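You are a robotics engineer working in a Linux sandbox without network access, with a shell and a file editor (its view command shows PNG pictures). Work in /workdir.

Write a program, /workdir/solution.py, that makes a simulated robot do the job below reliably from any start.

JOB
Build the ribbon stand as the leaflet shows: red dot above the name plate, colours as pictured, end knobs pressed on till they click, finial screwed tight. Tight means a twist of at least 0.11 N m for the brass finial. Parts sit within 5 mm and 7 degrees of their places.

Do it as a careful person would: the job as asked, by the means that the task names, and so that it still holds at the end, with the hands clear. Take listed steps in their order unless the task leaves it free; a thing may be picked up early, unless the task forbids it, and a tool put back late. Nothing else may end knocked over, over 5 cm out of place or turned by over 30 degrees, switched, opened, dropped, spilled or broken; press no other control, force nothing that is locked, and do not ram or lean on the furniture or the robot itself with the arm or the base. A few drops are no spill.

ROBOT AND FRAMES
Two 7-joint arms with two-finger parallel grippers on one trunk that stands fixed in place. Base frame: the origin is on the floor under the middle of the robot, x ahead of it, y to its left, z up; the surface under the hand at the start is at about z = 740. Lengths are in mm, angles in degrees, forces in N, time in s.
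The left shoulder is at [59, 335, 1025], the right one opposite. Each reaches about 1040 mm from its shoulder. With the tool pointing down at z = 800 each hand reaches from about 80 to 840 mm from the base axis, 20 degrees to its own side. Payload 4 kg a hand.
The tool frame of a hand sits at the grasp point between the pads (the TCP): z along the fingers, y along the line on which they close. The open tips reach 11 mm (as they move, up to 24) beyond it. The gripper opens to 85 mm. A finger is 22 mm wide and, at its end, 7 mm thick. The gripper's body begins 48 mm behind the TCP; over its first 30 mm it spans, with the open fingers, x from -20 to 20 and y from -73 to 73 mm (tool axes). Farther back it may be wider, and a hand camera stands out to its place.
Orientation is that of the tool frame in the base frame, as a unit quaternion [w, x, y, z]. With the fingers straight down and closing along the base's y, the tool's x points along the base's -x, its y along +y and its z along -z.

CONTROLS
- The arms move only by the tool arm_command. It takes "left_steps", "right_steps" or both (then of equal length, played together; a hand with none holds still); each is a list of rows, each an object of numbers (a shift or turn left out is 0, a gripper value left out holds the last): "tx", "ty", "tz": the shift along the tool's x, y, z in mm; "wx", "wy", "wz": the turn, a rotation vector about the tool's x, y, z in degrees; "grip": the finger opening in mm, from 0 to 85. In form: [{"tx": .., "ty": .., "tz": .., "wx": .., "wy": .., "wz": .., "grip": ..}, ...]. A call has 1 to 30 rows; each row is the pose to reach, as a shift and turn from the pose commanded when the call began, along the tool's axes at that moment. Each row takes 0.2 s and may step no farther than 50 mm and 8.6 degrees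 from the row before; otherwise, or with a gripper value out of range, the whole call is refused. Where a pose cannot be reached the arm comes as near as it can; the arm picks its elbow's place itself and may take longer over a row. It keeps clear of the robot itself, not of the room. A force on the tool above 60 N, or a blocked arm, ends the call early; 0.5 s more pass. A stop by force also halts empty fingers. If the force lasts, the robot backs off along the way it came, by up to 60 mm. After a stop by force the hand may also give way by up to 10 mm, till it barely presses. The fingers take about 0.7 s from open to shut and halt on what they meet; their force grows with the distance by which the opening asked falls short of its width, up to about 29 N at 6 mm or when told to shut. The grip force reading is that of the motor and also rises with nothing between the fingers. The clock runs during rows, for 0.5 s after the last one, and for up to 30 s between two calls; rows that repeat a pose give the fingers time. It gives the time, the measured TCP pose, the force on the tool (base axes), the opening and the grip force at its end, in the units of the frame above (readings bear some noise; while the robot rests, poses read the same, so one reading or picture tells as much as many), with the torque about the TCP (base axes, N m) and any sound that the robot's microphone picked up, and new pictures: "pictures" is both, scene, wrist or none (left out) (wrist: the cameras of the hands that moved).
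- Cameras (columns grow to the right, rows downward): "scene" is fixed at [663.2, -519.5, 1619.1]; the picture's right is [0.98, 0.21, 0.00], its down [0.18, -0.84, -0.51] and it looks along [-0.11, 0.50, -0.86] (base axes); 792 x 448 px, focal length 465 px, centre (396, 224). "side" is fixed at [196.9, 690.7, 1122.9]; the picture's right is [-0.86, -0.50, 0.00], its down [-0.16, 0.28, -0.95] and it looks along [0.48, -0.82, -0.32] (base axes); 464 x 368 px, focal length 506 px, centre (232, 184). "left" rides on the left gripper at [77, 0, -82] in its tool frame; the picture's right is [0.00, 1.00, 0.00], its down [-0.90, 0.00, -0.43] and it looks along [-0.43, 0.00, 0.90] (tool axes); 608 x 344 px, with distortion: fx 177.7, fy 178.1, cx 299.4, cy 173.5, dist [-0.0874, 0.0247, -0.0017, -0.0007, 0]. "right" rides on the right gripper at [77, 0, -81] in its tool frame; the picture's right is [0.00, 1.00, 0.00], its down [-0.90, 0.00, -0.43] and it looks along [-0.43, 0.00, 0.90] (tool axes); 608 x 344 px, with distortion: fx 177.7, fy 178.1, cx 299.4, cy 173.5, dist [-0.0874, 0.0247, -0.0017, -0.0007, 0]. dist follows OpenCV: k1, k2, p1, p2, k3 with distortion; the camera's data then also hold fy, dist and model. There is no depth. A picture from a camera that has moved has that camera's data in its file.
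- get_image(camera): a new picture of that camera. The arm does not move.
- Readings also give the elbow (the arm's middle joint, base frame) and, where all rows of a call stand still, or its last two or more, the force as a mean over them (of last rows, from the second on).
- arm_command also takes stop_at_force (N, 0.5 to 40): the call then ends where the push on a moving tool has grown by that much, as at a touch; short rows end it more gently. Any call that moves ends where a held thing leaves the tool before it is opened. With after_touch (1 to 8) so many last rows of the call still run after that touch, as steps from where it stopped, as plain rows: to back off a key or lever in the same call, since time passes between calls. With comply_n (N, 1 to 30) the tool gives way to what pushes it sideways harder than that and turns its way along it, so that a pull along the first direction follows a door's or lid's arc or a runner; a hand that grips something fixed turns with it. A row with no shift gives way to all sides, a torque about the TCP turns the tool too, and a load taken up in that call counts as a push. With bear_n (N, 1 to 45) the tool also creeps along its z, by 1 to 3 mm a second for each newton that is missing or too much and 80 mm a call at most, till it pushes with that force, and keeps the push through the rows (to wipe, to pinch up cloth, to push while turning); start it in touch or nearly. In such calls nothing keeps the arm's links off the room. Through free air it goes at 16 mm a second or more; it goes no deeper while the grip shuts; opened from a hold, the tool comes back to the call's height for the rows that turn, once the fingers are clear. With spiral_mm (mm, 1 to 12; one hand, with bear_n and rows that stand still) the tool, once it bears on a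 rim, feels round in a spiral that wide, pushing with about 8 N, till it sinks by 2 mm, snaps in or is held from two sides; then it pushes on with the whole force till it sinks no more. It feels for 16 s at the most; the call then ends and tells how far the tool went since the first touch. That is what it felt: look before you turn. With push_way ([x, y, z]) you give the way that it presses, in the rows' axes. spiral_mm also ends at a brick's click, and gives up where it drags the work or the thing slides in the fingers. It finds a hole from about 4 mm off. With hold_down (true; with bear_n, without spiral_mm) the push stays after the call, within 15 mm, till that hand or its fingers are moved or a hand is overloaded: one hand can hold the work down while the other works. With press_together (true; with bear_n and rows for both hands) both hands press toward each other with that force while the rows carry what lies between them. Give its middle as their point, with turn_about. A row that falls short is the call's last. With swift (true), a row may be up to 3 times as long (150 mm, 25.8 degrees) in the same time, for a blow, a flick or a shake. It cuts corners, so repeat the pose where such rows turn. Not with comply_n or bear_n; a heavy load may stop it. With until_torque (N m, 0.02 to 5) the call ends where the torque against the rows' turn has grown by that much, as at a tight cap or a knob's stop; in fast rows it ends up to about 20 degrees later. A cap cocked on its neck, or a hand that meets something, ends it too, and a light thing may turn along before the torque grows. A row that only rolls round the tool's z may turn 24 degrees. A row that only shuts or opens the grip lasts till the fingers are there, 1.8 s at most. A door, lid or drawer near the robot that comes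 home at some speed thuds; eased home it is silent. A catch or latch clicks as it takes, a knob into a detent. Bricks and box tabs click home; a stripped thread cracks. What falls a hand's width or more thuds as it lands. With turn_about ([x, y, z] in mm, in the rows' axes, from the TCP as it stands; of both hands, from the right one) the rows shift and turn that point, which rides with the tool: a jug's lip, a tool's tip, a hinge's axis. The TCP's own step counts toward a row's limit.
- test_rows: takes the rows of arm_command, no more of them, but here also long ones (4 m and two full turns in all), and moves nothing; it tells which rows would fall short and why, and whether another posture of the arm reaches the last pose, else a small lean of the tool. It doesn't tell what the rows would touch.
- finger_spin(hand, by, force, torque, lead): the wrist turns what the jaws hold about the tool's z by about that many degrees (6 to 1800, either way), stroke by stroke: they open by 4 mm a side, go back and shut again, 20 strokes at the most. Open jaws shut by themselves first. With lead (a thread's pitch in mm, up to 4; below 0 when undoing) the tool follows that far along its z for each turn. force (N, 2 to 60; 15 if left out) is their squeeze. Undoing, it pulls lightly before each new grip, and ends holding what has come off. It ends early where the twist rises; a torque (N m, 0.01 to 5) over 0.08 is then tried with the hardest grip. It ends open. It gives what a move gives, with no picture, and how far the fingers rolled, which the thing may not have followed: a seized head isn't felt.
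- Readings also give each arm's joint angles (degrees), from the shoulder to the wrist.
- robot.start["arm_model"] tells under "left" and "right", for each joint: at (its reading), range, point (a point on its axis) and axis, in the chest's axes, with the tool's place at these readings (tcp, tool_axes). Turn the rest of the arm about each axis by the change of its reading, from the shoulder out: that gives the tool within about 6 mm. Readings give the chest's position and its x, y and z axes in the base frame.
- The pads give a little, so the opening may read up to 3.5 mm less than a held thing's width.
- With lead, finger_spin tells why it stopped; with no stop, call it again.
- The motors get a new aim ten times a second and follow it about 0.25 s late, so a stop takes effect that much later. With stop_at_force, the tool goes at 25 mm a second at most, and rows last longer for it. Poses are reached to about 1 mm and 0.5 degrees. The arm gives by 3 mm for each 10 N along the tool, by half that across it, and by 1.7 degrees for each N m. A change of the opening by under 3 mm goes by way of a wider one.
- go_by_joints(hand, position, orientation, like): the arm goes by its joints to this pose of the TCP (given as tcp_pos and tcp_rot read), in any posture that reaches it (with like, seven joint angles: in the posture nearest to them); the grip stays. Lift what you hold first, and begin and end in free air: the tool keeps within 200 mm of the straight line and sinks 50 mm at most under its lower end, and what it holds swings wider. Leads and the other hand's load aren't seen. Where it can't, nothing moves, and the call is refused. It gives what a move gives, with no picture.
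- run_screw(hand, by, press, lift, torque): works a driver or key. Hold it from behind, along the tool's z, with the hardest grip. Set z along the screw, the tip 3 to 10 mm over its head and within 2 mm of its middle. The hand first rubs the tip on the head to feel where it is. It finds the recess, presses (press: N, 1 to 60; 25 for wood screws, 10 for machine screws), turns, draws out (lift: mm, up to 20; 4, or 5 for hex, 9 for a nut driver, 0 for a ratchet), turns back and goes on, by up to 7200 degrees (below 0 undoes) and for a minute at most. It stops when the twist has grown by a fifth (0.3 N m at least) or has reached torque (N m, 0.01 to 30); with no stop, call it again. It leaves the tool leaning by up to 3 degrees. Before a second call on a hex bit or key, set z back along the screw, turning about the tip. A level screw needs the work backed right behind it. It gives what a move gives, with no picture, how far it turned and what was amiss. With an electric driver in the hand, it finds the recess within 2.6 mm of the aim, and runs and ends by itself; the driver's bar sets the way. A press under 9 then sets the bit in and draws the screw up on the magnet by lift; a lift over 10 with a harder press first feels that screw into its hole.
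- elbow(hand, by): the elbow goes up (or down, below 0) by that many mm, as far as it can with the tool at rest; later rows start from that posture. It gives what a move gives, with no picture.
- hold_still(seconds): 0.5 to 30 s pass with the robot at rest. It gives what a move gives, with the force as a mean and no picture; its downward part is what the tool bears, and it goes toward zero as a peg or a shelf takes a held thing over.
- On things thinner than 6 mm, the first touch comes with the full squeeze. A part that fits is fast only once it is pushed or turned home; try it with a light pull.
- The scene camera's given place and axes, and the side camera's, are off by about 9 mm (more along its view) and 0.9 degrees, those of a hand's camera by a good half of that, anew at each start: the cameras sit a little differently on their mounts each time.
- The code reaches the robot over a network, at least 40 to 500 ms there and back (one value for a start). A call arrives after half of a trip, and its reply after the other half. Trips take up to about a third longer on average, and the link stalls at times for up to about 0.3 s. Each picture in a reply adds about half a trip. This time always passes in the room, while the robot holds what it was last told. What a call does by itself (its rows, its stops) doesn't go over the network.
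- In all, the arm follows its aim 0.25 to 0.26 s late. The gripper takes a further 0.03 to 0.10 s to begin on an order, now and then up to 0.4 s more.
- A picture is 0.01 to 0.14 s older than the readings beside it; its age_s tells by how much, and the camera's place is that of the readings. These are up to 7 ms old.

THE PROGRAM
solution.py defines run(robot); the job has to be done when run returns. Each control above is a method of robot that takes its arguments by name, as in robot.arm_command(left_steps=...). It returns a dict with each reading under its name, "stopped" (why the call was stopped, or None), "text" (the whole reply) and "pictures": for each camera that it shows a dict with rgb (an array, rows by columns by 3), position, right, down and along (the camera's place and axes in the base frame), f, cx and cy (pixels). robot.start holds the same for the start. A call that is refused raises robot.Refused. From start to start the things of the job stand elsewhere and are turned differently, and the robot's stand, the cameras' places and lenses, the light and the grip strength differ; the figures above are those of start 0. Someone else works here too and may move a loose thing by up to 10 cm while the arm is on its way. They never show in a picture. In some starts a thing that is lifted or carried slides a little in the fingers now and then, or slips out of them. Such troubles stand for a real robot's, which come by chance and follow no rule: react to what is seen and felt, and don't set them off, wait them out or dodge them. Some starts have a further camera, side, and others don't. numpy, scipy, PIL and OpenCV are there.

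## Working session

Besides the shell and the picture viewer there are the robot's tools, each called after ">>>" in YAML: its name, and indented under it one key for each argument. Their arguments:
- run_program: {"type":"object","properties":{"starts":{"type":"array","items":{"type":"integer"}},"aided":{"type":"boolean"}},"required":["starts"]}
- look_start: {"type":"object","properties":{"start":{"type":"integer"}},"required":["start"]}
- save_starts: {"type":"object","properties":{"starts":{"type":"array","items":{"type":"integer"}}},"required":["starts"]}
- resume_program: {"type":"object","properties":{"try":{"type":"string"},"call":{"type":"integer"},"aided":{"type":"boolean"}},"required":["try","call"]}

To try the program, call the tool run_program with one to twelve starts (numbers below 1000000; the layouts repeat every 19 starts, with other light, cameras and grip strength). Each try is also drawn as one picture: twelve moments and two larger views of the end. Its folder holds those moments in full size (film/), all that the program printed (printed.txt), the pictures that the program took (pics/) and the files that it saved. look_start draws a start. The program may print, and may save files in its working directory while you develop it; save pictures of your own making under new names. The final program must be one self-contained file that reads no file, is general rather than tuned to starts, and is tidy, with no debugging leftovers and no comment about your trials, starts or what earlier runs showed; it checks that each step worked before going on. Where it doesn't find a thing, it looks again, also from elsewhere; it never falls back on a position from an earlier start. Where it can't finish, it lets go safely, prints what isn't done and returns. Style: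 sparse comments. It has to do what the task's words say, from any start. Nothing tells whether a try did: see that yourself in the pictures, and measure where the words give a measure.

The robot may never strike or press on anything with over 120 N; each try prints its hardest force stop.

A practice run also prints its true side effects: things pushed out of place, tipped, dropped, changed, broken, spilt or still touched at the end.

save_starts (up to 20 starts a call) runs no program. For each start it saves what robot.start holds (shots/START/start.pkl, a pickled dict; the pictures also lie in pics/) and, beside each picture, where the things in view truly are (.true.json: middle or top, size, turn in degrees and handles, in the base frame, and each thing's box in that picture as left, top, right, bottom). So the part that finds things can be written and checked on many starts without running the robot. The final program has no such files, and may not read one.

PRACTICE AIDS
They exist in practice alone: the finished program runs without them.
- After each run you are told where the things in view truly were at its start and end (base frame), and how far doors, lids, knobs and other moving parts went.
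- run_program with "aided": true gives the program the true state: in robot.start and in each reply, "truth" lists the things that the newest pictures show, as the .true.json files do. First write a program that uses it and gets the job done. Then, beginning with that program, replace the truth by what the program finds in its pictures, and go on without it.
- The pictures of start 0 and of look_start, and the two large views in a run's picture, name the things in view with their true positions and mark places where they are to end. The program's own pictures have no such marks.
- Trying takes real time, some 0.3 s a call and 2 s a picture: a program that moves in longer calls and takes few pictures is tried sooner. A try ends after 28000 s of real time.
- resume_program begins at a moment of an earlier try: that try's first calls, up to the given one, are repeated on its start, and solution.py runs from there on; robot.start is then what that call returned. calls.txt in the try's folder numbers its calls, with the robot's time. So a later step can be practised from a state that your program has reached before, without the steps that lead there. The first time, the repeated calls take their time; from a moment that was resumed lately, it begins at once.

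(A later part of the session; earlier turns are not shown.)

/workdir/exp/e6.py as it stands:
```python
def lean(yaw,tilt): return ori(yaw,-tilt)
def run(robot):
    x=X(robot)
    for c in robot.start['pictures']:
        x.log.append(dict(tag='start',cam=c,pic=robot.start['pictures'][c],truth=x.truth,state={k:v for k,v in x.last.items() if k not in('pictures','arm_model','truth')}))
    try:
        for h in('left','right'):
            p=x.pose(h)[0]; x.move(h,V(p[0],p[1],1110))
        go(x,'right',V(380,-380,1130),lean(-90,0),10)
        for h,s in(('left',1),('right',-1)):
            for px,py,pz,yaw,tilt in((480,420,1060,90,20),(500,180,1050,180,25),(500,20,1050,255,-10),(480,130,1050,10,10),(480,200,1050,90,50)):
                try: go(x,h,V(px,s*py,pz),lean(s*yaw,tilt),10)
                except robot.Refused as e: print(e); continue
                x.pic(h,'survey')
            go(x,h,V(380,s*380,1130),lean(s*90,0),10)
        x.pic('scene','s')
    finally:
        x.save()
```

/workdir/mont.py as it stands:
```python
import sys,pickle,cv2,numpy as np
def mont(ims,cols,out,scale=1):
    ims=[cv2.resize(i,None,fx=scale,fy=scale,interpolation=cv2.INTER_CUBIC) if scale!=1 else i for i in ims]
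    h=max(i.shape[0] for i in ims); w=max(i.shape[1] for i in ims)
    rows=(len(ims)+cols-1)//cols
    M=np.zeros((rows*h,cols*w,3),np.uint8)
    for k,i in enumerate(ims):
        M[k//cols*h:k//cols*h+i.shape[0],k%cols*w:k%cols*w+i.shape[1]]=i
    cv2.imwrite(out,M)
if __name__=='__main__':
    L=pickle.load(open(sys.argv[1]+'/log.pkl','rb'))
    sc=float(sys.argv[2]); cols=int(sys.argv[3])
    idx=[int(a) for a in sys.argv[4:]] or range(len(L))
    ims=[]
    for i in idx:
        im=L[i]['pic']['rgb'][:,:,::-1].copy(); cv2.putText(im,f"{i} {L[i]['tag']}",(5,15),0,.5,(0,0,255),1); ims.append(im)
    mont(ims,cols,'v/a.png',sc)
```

```bash
cd /workdir && cat runs/008_start9/out.txt | cut -c1-260; ls runs/008_start9 runs/008_start9/pics | head -60; head -c 2500 all.txt
```

```text
grip 388.6 [551.1, 244.1, 807.6] F [-0.5, 0.7, 0.5] T [0.0, 0.03, 0.03] w 14.9 44.0  
spool arm [560.1, 108.8, 905.2] F [-0.2, 1.1, 0.1] w 14.9 part [560.  90. 898.] 90 post [560.  29. 860.] 0 foot [560.  29. 761.] 0 
spool arm [560.3, 106.2, 905.1] F [-1.0, 1.3, -0.3] w 14.9 part [560.  88. 898.] 90 post [560.  29. 860.] 0 foot [560.  29. 761.] 0 
spool arm [559.6, 104.2, 905.1] F [0.7, 1.3, 0.9] w 14.9 part [560.  86. 898.] 90 post [560.  28. 860.] 1 foot [560.  29. 761.] 0 
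spool arm [560.0, 102.1, 905.8] F [-1.2, 2.4, 2.5] w 14.9 part [560.  83. 898.] 90 post [560.  26. 861.] 2 foot [560.  29. 761.] 0 
spool arm [560.2, 101.2, 905.9] F [-0.4, 5.7, 4.4] w 14.9 part [560.  83. 899.] 90 post [560.  26. 861.] 2 foot [560.  29. 761.] 0 
spool arm [560.0, 94.3, 905.9] F [-0.5, 1.7, 2.2] w 14.9 part [560.  76. 899.] 90 post [560.  26. 861.] 2 foot [560.  29. 761.] 0 
spool arm [560.3, 92.4, 905.8] F [-0.8, 1.4, 4.7] w 14.9 part [560.  74. 898.] 90 post [560.  26. 861.] 2 foot [560.  29. 761.] 0 
spool arm [560.4, 89.0, 906.0] F [0.4, 0.5, 2.7] w 14.9 part [560.  70. 899.] 90 post [560.  26. 861.] 2 foot [560.  29. 761.] 0 
spool arm [560.1, 86.4, 905.8] F [-0.4, 1.7, 3.5] w 14.9 part [560.  68. 899.] 90 post [560.  26. 861.] 2 foot [560.  29. 761.] 0 
spool arm [560.2, 83.2, 905.8] F [0.2, 1.1, 2.5] w 14.9 part [560.  65. 899.] 90 post [560.  26. 861.] 2 foot [560.  29. 761.] 0 
spool arm [560.1, 80.2, 906.0] F [-0.4, 1.4, 3.5] w 14.9 part [560.  62. 899.] 90 post [560.  26. 861.] 2 foot [560.  29. 761.] 0 
spool arm [559.9, 77.7, 905.9] F [0.2, 1.7, 2.7] w 14.9 part [560.  59. 899.] 90 post [560.  26. 861.] 2 foot [560.  29. 761.] 0 
open [560.2, 76.9, 904.5] F [-0.2, -0.3, -0.3] w 40.5 part [560.  63. 897.] 92 post [560.  30. 860.] 0 foot [560.  29. 761.] 0 
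off [559.8, 136.6, 904.0] F [0.4, 0.2, 0.4] w 40.5 part [560.  63. 897.] 92 post [560.  30. 860.] 0 foot [560.  29. 761.] 0 
grip 457.8 [402.8, -82.2, 764.9] F [-0.3, 0.6, -0.2] T [0.0, 0.03, 0.03] w 55.1 43.3  
red [560.5, 130.9, 902.4] F [0.0, -0.3, 0.0] w 55.1 part [560. 121. 899.] 90 post [560.  30. 860.] 0 foot [560.  29. 761.] 0 
red [560.5, 127.7, 902.1] F [-0.3, 0.3, -0.3] w 55.1 part [560. 118. 899.] 90 post [560.  30. 860.] 0 foot [560.  29. 761.] 0 
red [560.1, 124.9, 901.5] F [-0.5, 0.7, 0.8] w 55.1 part [560. 115. 898.] 90 post [560.  30. 860.] 0 foot [560.  29. 761.] 0 
red [560.2, 121.6, 901.8] F [0.7, -0.6, -0.1] w 55.1 part [560. 112. 898.] 90 post [560.  30. 860.] 0 foot [560.  29. 761.] 0 
red [560.4, 118.5, 901.8] F [0.4, 0.3, 0.1] w 55.1 part [560. 109. 898.] 90 post [560.  30. 860.] 0 foot [560.  29. 761.] 0 
red [560.2, 116.1, 901.6] F [-0.4, -0.7, 0.1] w 55.1 part [560. 106. 898.] 90 post [560.  30. 860.] 0 foot [560.  29. 761.] 0 
red [559.5, 112.3, 901.7] F [0.6, -0.4, 0.1] w 55.1 part [560. 102. 898.] 90 post [560.  30. 860.] 0 foot [560.  29. 761.] 0 
red [560.3, 109.4, 901.5] F [0.8, -0.3, 0.5] w 55.1 part [560.  99. 898.] 90 post [560.  30. 860.] 0 foot [560.  29. 761.] 0 
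red [560.0, 106.8, 902.8] F [0.7, 0.1, -0.8] w 55.1 part [560.  97. 899.] 90 post [560.  30. 860.] 0 foot [560.  29. 761.] 0 
red [559.6, 104.2, 901.7] F [-0.2, 0.0, -0.3] w 55.1 part [560.  94. 898.] 90 post [560.  30. 860.] 0 foot [560.  29. 761.] 0 
red [559.7, 100.6, 902.4] F [0.0, -0.5, -0.1] w 55.1 part [560.  91. 899.] 90 post [560.  30. 860.] 0 foot [560.  29. 761.] 0 
red [559.9, 97.6, 902.3] F [0.4, 0.6, -1.1] w 55.1 part [560.  88. 899.] 90 post [560.  30. 860.] 0 foot [560.  29. 761.] 0 
red [559.5, 95.3, 902.1] F [0.2, 1.2, 0.7] w 55.1 part [560.  85. 898.] 90 post [560.  30. 860.] 0 foot [560.  29. 761.] 0 
red [559.9, 92.2, 901.8] F [0.1, -0.5, -0.3] w 55.1 part [560.  82. 898.] 90 post [560.  30. 860.] 0 foot [560.  29. 761.] 0 
red [559.7, 88.9, 901.9] F [-0.6, -0.5, -0.7] w 55.1 part [560.  79. 898.] 90 post [560.  30. 860.] 0 foot [560.  29. 761.] 0 
red [560.0, 86.2, 901.7] F [-0.7, 0.3, 0.4] w 55.1 part [560.  76. 898.] 90 post [560.  30. 860.] 0 foot [560.  29. 761.] 0 
red [559.9, 82.9, 901.7] F [0.7, -0.3, 0.5] w 55.1 part [560.  73. 898.] 90 post [560.  30. 860.] 0 foot [560.  29. 761.] 0 
red [560.3, 79.7, 901.9] F [-0.2, -0.2, 0.2] w 55.1 part [560.  70. 898.] 90 post [560.  30. 860.] 0 foot [560.  29. 761.] 0 
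red [559.7, 76.6, 902.3] F [-0.7, -0.4, -0.1] w 55.1 part [560.  67. 898.] 90 post [560.  30. 860.] 0 foot [560.  29. 761.] 0 
open [559.7, 76.6, 902.3] F [-0.1, 0.2, 0.2] w 84.9 part [560.  67. 896.] 92 post [560.  30. 860.] 0 foot [560.  29. 761.] 0 
off [561.5, 146.5, 901.9] F [0.9, -1.0, 0.4] w 84.9 part [560.  67. 896.] 92 post [560.  30. 860.] 0 foot [560.  29. 761.] 0 
grip 540.9 [642.4, 250.3, 768.4] F [0.4, 0.0, 0.0] T [-0.03, 0.04, -0.01] w 29.2 43.8  
knob [560.1, 134.1, 904.4] F [-0.1, 0.3, 0.1] w 29.2 part [560. 116. 898.] 90 post [560.  30. 860.] 0 foot [560.  29. 761.] 0 
knob [559.6, 131.5, 904.3] F [0.1, -1.0, -0.3] w 29.2 part [560. 113. 898.] 90 post [560.  30. 860.] 0 foot [560.  29. 761.] 0 
knob [559.9, 128.7, 904.5] F [0.3, 0.2, 0.5] w 29.2 part [560. 111. 898.] 90 post [560.  30. 860.] 0 foot [560.  29. 761.] 0 
knob [560.1, 125.6, 904.6] F [0.1, 0.6, -0.3] w 29.2 part [560. 107. 898.] 90 post [560.  28. 860.] 1 foot [560.  29. 761.] 0 
knob [559.8, 122.0, 904.7] F [0.3, 0.0, -0.7] w 29.2 part [560. 104. 898.] 90 post [560.  30. 860.] 0 foot [560.  29. 761.] 0 
knob [560.1, 119.7, 904.5] F [0.6, 1.1, 0.1] w 29.2 part [560. 101. 898.] 90 post [560.  28. 860.] 1 foot [560.  29. 761.] 0 
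knob [560.2, 116.9, 904.7] F [0.4, 1.8, -1.2] w 29.2 part [560.  99. 898.] 90 post [560.  26. 861.] 2 foot [560.  29. 761.] 0 
knob [560.0, 115.3, 905.0] F [-0.1, 2.4, 0.4] w 29.2 part [560.  97. 899.] 90 post [560.  26. 861.] 2 foot [560.  29. 761.] 0 ['heard: snap']
runs/008_start9:
calls.txt
film
film.png
log.pkl
out.txt
pics
printed.txt
solution.py

runs/008_start9/pics:
135_left.json
135_left.png
143_scene.json
143_scene.png
144_left.json
144_left.png
149_left.json
149_left.png
153_left.json
153_left.png
158_left.json
158_left.png
162_left.json
162_left.png
166_left.json
166_left.png
167_right.json
167_right.png
181_right.json
181_right.png
184_right.json
184_right.png
188_scene.json
188_scene.png
189_left.json
189_left.png
192_left.json
192_left.png
196_left.json
196_left.png
200_left.json
200_left.png
207_left.json
207_left.png
210_left.json
210_left.png
211_right.json
211_right.png
232_right.json
232_right.png
235_right.json
235_right.png
239_scene.json
239_scene.png
240_left.json
240_left.png
244_left.json
244_left.png
247_left.json
== 0 ['scene', 'right', 'left', 'side'] [510.6, 185.7, 1032.1] [448.6, -306.9, 1081.0] [-0.1, 0.1, 1024.8] [ 663.2 -519.5 1619.1] (448, 792, 3) 465.0 (344, 608, 3) 177.7 [ 196.9  690.7 1122.9]
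   arm holder [594.0, 149.0, 755.0] [114.0, 114.0, 30.0] -84.0 0 [740.0, 770.0] 
   brass finial [570.0, -298.0, 758.0] [30.0, 30.0, 36.0] -49.0 0 [740.0, 776.0] 
   end knob [403.0, -120.0, 750.0] [28.0, 28.0, 21.0] -132.0 0 [740.0, 761.0] 
   end knob [438.0, 162.0, 750.0] [28.0, 28.0, 21.0] 93.0 0 [740.0, 761.0] 
   end knob [462.0, 73.0, 750.0] [28.0, 28.0, 21.0] -70.0 0 [740.0, 761.0] 
   end knob [466.0, -107.0, 750.0] [28.0, 28.0, 21.0] -163.0 0 [740.0, 761.0] 
   iron foot [617.0, -41.0, 761.0] [150.0, 110.0, 42.0] -46.0 0 [740.0, 782.0] 
   small blue ribbon spool [413.0, -325.0, 755.0] [56.0, 56.0, 30.0] -138.0 0 [740.0, 770.0] 
   small gold ribbon spool [762.0, -311.0, 755.0] [56.0, 56.0, 30.0] 128.0 0 [740.0, 770.0] 
   small pink ribbon spool [650.0, -323.0, 755.0] [56.0, 56.0, 30.0] -168.0 0 [740.0, 770.0] 
   small red ribbon spool [630.0, -207.0, 755.0] [56.0, 56.0, 30.0] -127.0 0 [740.0, 770.0] 
   spool arm [555.0, 180.0, 789.0] [15.0, 15.0, 82.0] -84.0 0 [748.0, 830.0] 
   spool arm [563.0, 110.0, 789.0] [15.0, 15.0, 82.0] -84.0 0 [748.0, 830.0] 
   spool arm [625.0, 188.0, 789.0] [15.0, 15.0, 82.0] -84.0 0 [748.0, 830.0] 
   spool arm [633.0, 118.0, 789.0] [15.0, 15.0, 82.0] -84.0 0 [748.0, 830.0] 
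   wooden post [702.0, 268.0, 848.0] [40.0, 28.0, 216.0] -84.0 0 [740.0, 956.0] 
== 1 ['scene', 'right', 'left', 'side'] [474.5, 264.9, 1011.2] [519.0, -160.7, 1006.6] [0.0, -0.1, 1025.0] [ 785.6 -403.3 1684.5] (448, 792, 3) 403.2 (344, 608, 3) 177.7 [ 119.2  895.9 1082.2]
   arm holder [475.0, 292.0, 755.0] [114.0, 114.0, 30.0] -92.0 0 [740.0, 770.0] 
   brass finial [573.0, -201.0, 758.0] [30.0, 30.0, 36.0] 76.0 0 [740.0, 776.0] 
   end knob [331.0, 212.0, 750.0] [28.0, 28.0, 21.0] 51.0 0 [740.0, 761.0] 
   end knob [393.0, 166.0, 750.0] [28.0, 28.0, 21.0] 4.0 0 [740.0, 761.0] 
   end knob [571.0, 257.0, 750.0] [28.0, 28.0, 21.0] 49.0 0 [740.0, 761.0] 
   end knob [610.0, -63.0, 750.0] [28.0, 28.0, 21.0] -171.0 0 [740.0, 761.0] 
   iron foot [519.0, 66.0, 761.0] [150.0, 110.0, 42.0] 133.0 0 [740.0, 782.0] 
   small blue ribbon spool [426.0, -283.0, 755.0] [56.0, 56.0, 30.0] 123.0 0 [740.0, 770.0] 
   small gold ribbon spool [626.0, -360.0, 755.0] [56.0, 56.0, 30.0] -28.0 0 [740.0, 770.0] 
   small pink ribbon spool [343.0, -99.0, 755.0] [56.0, 56.0, 
```

View /workdir/start0/pics/000_scene.png

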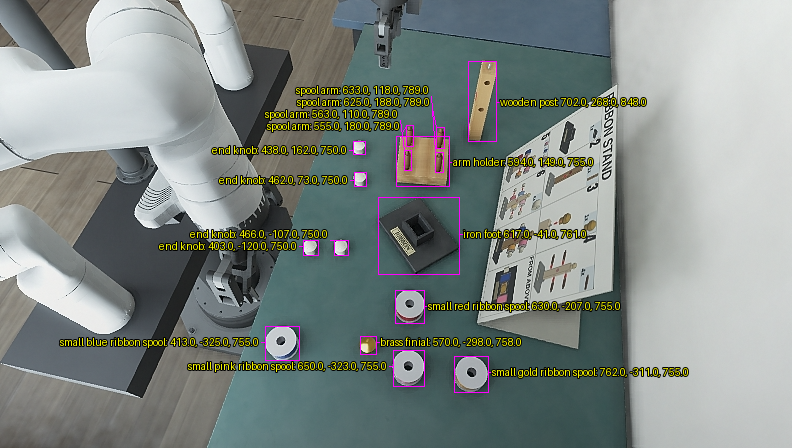

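```bash
cd /workdir && python3 mont.py runs/007_start21 1 3
```

```text
(no output)
```

View /workdir/v/a.png

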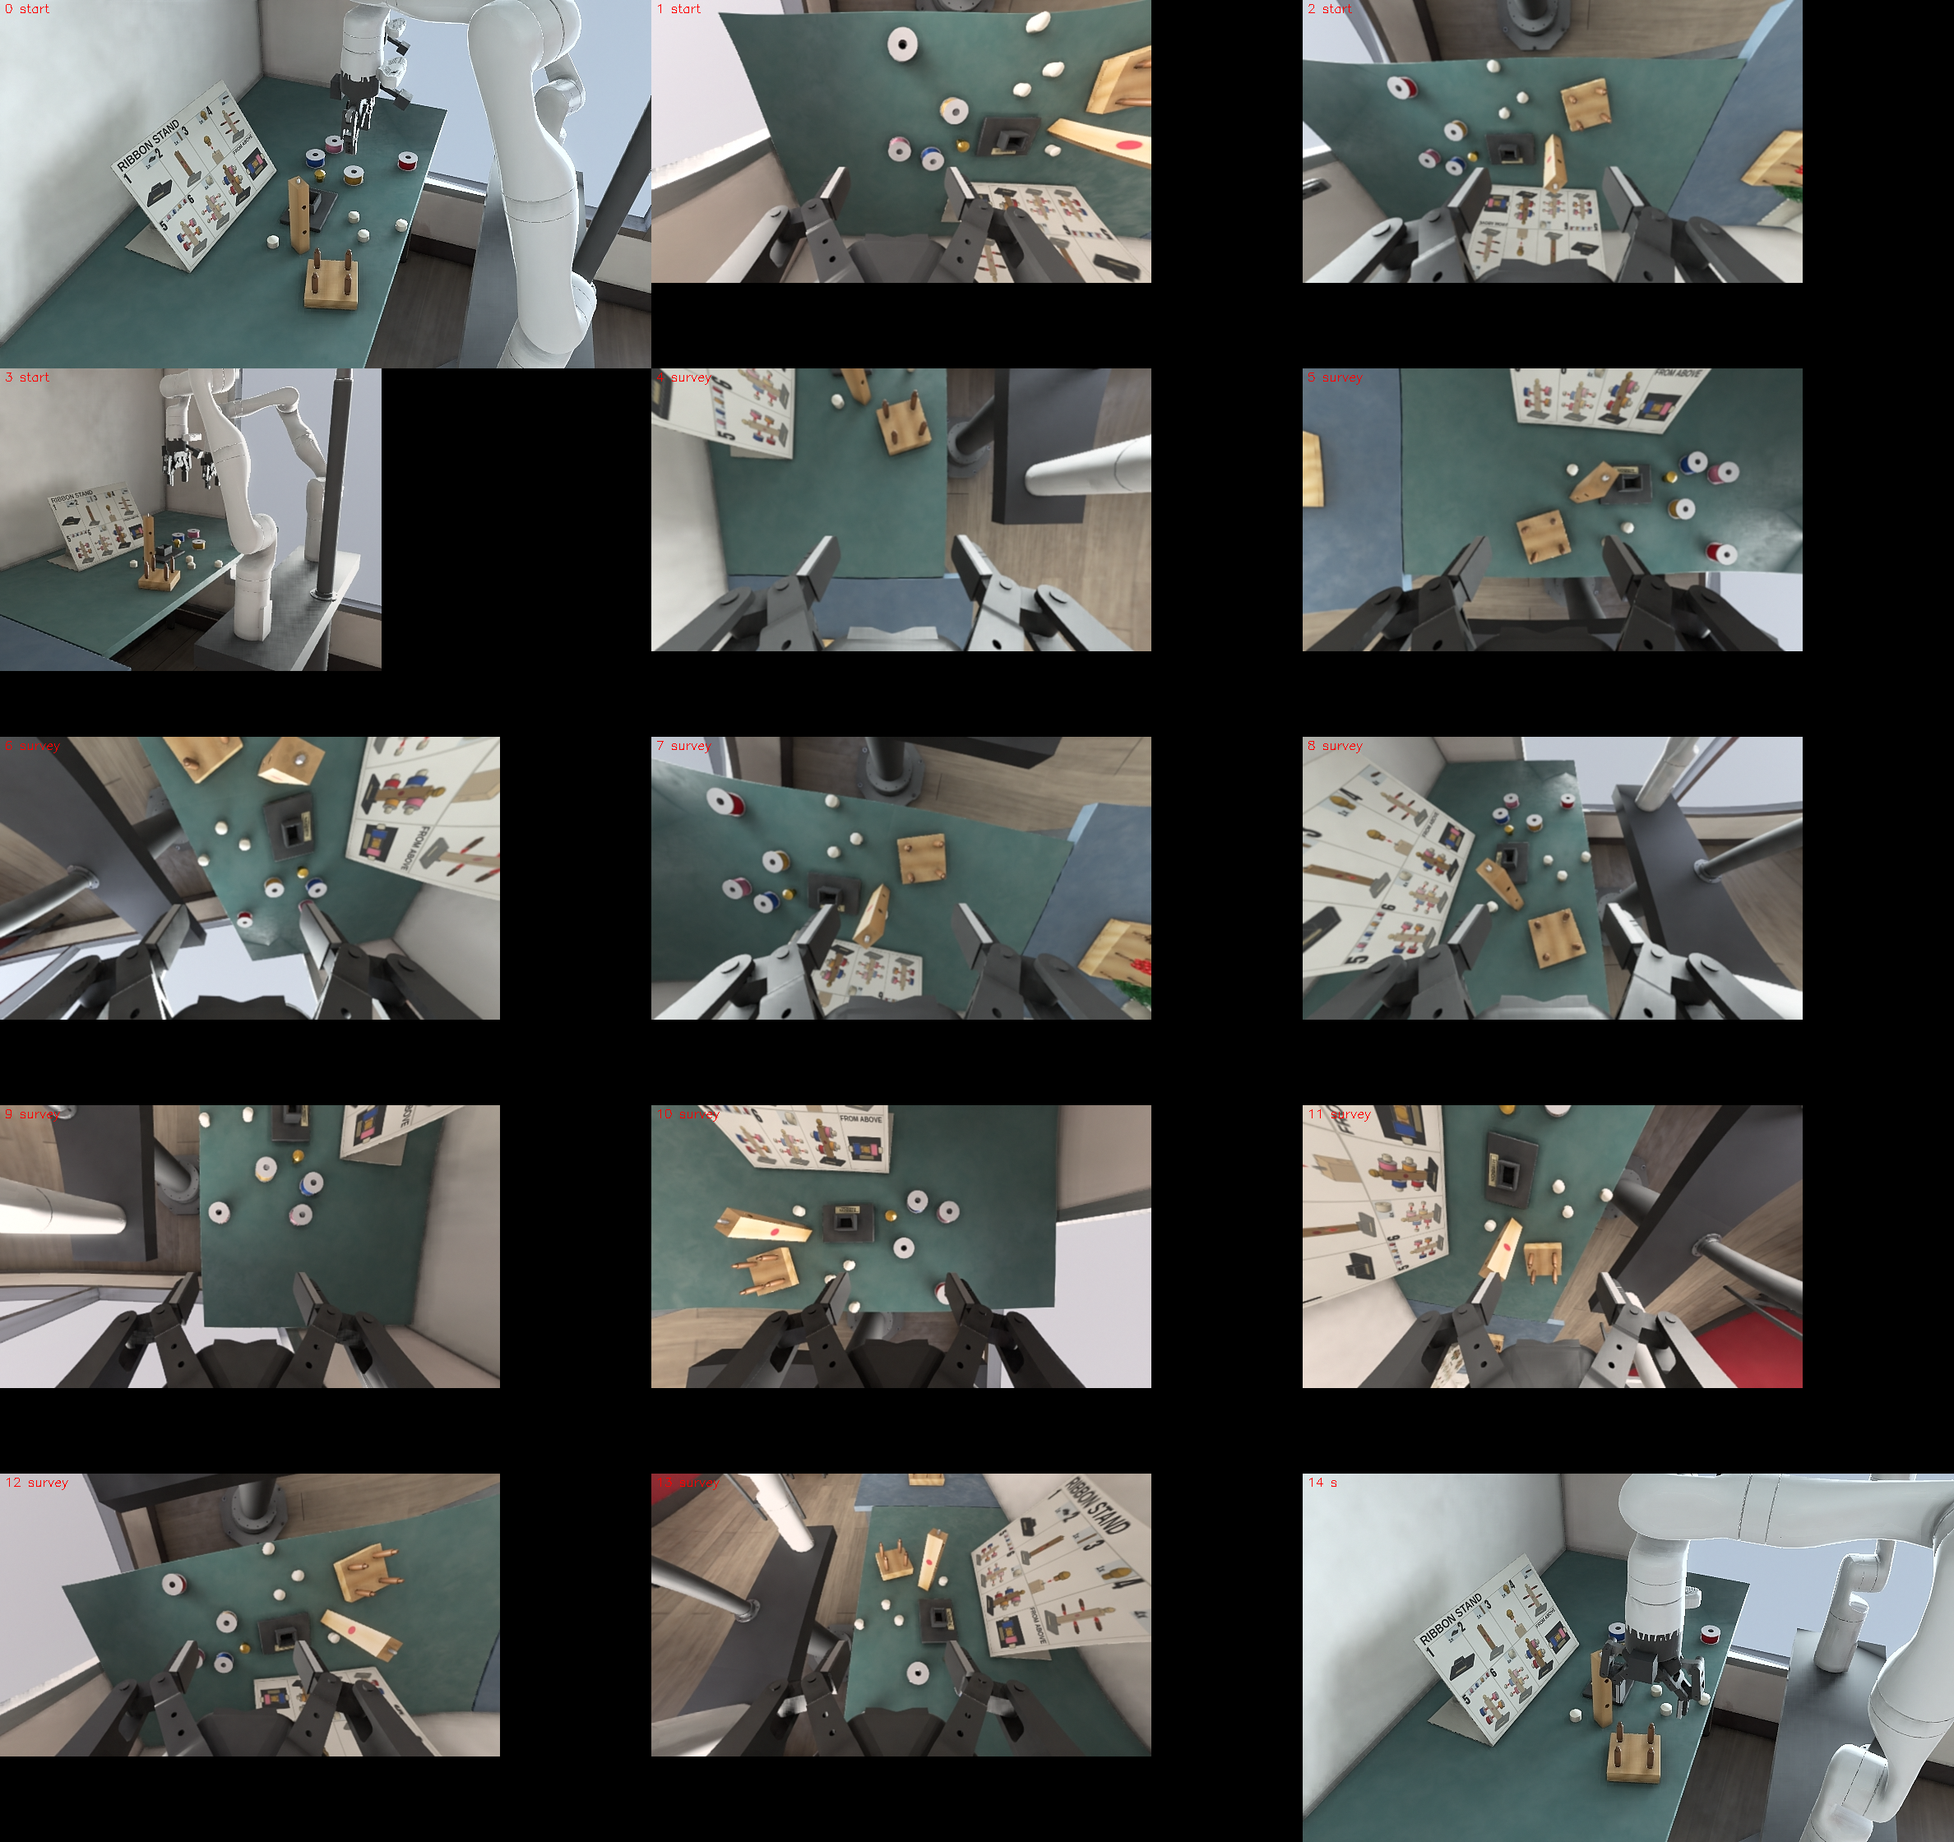

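```bash
cd /workdir && cat exp/base0.py exp/e6.py > solution.py
```

```text
(no output)
```

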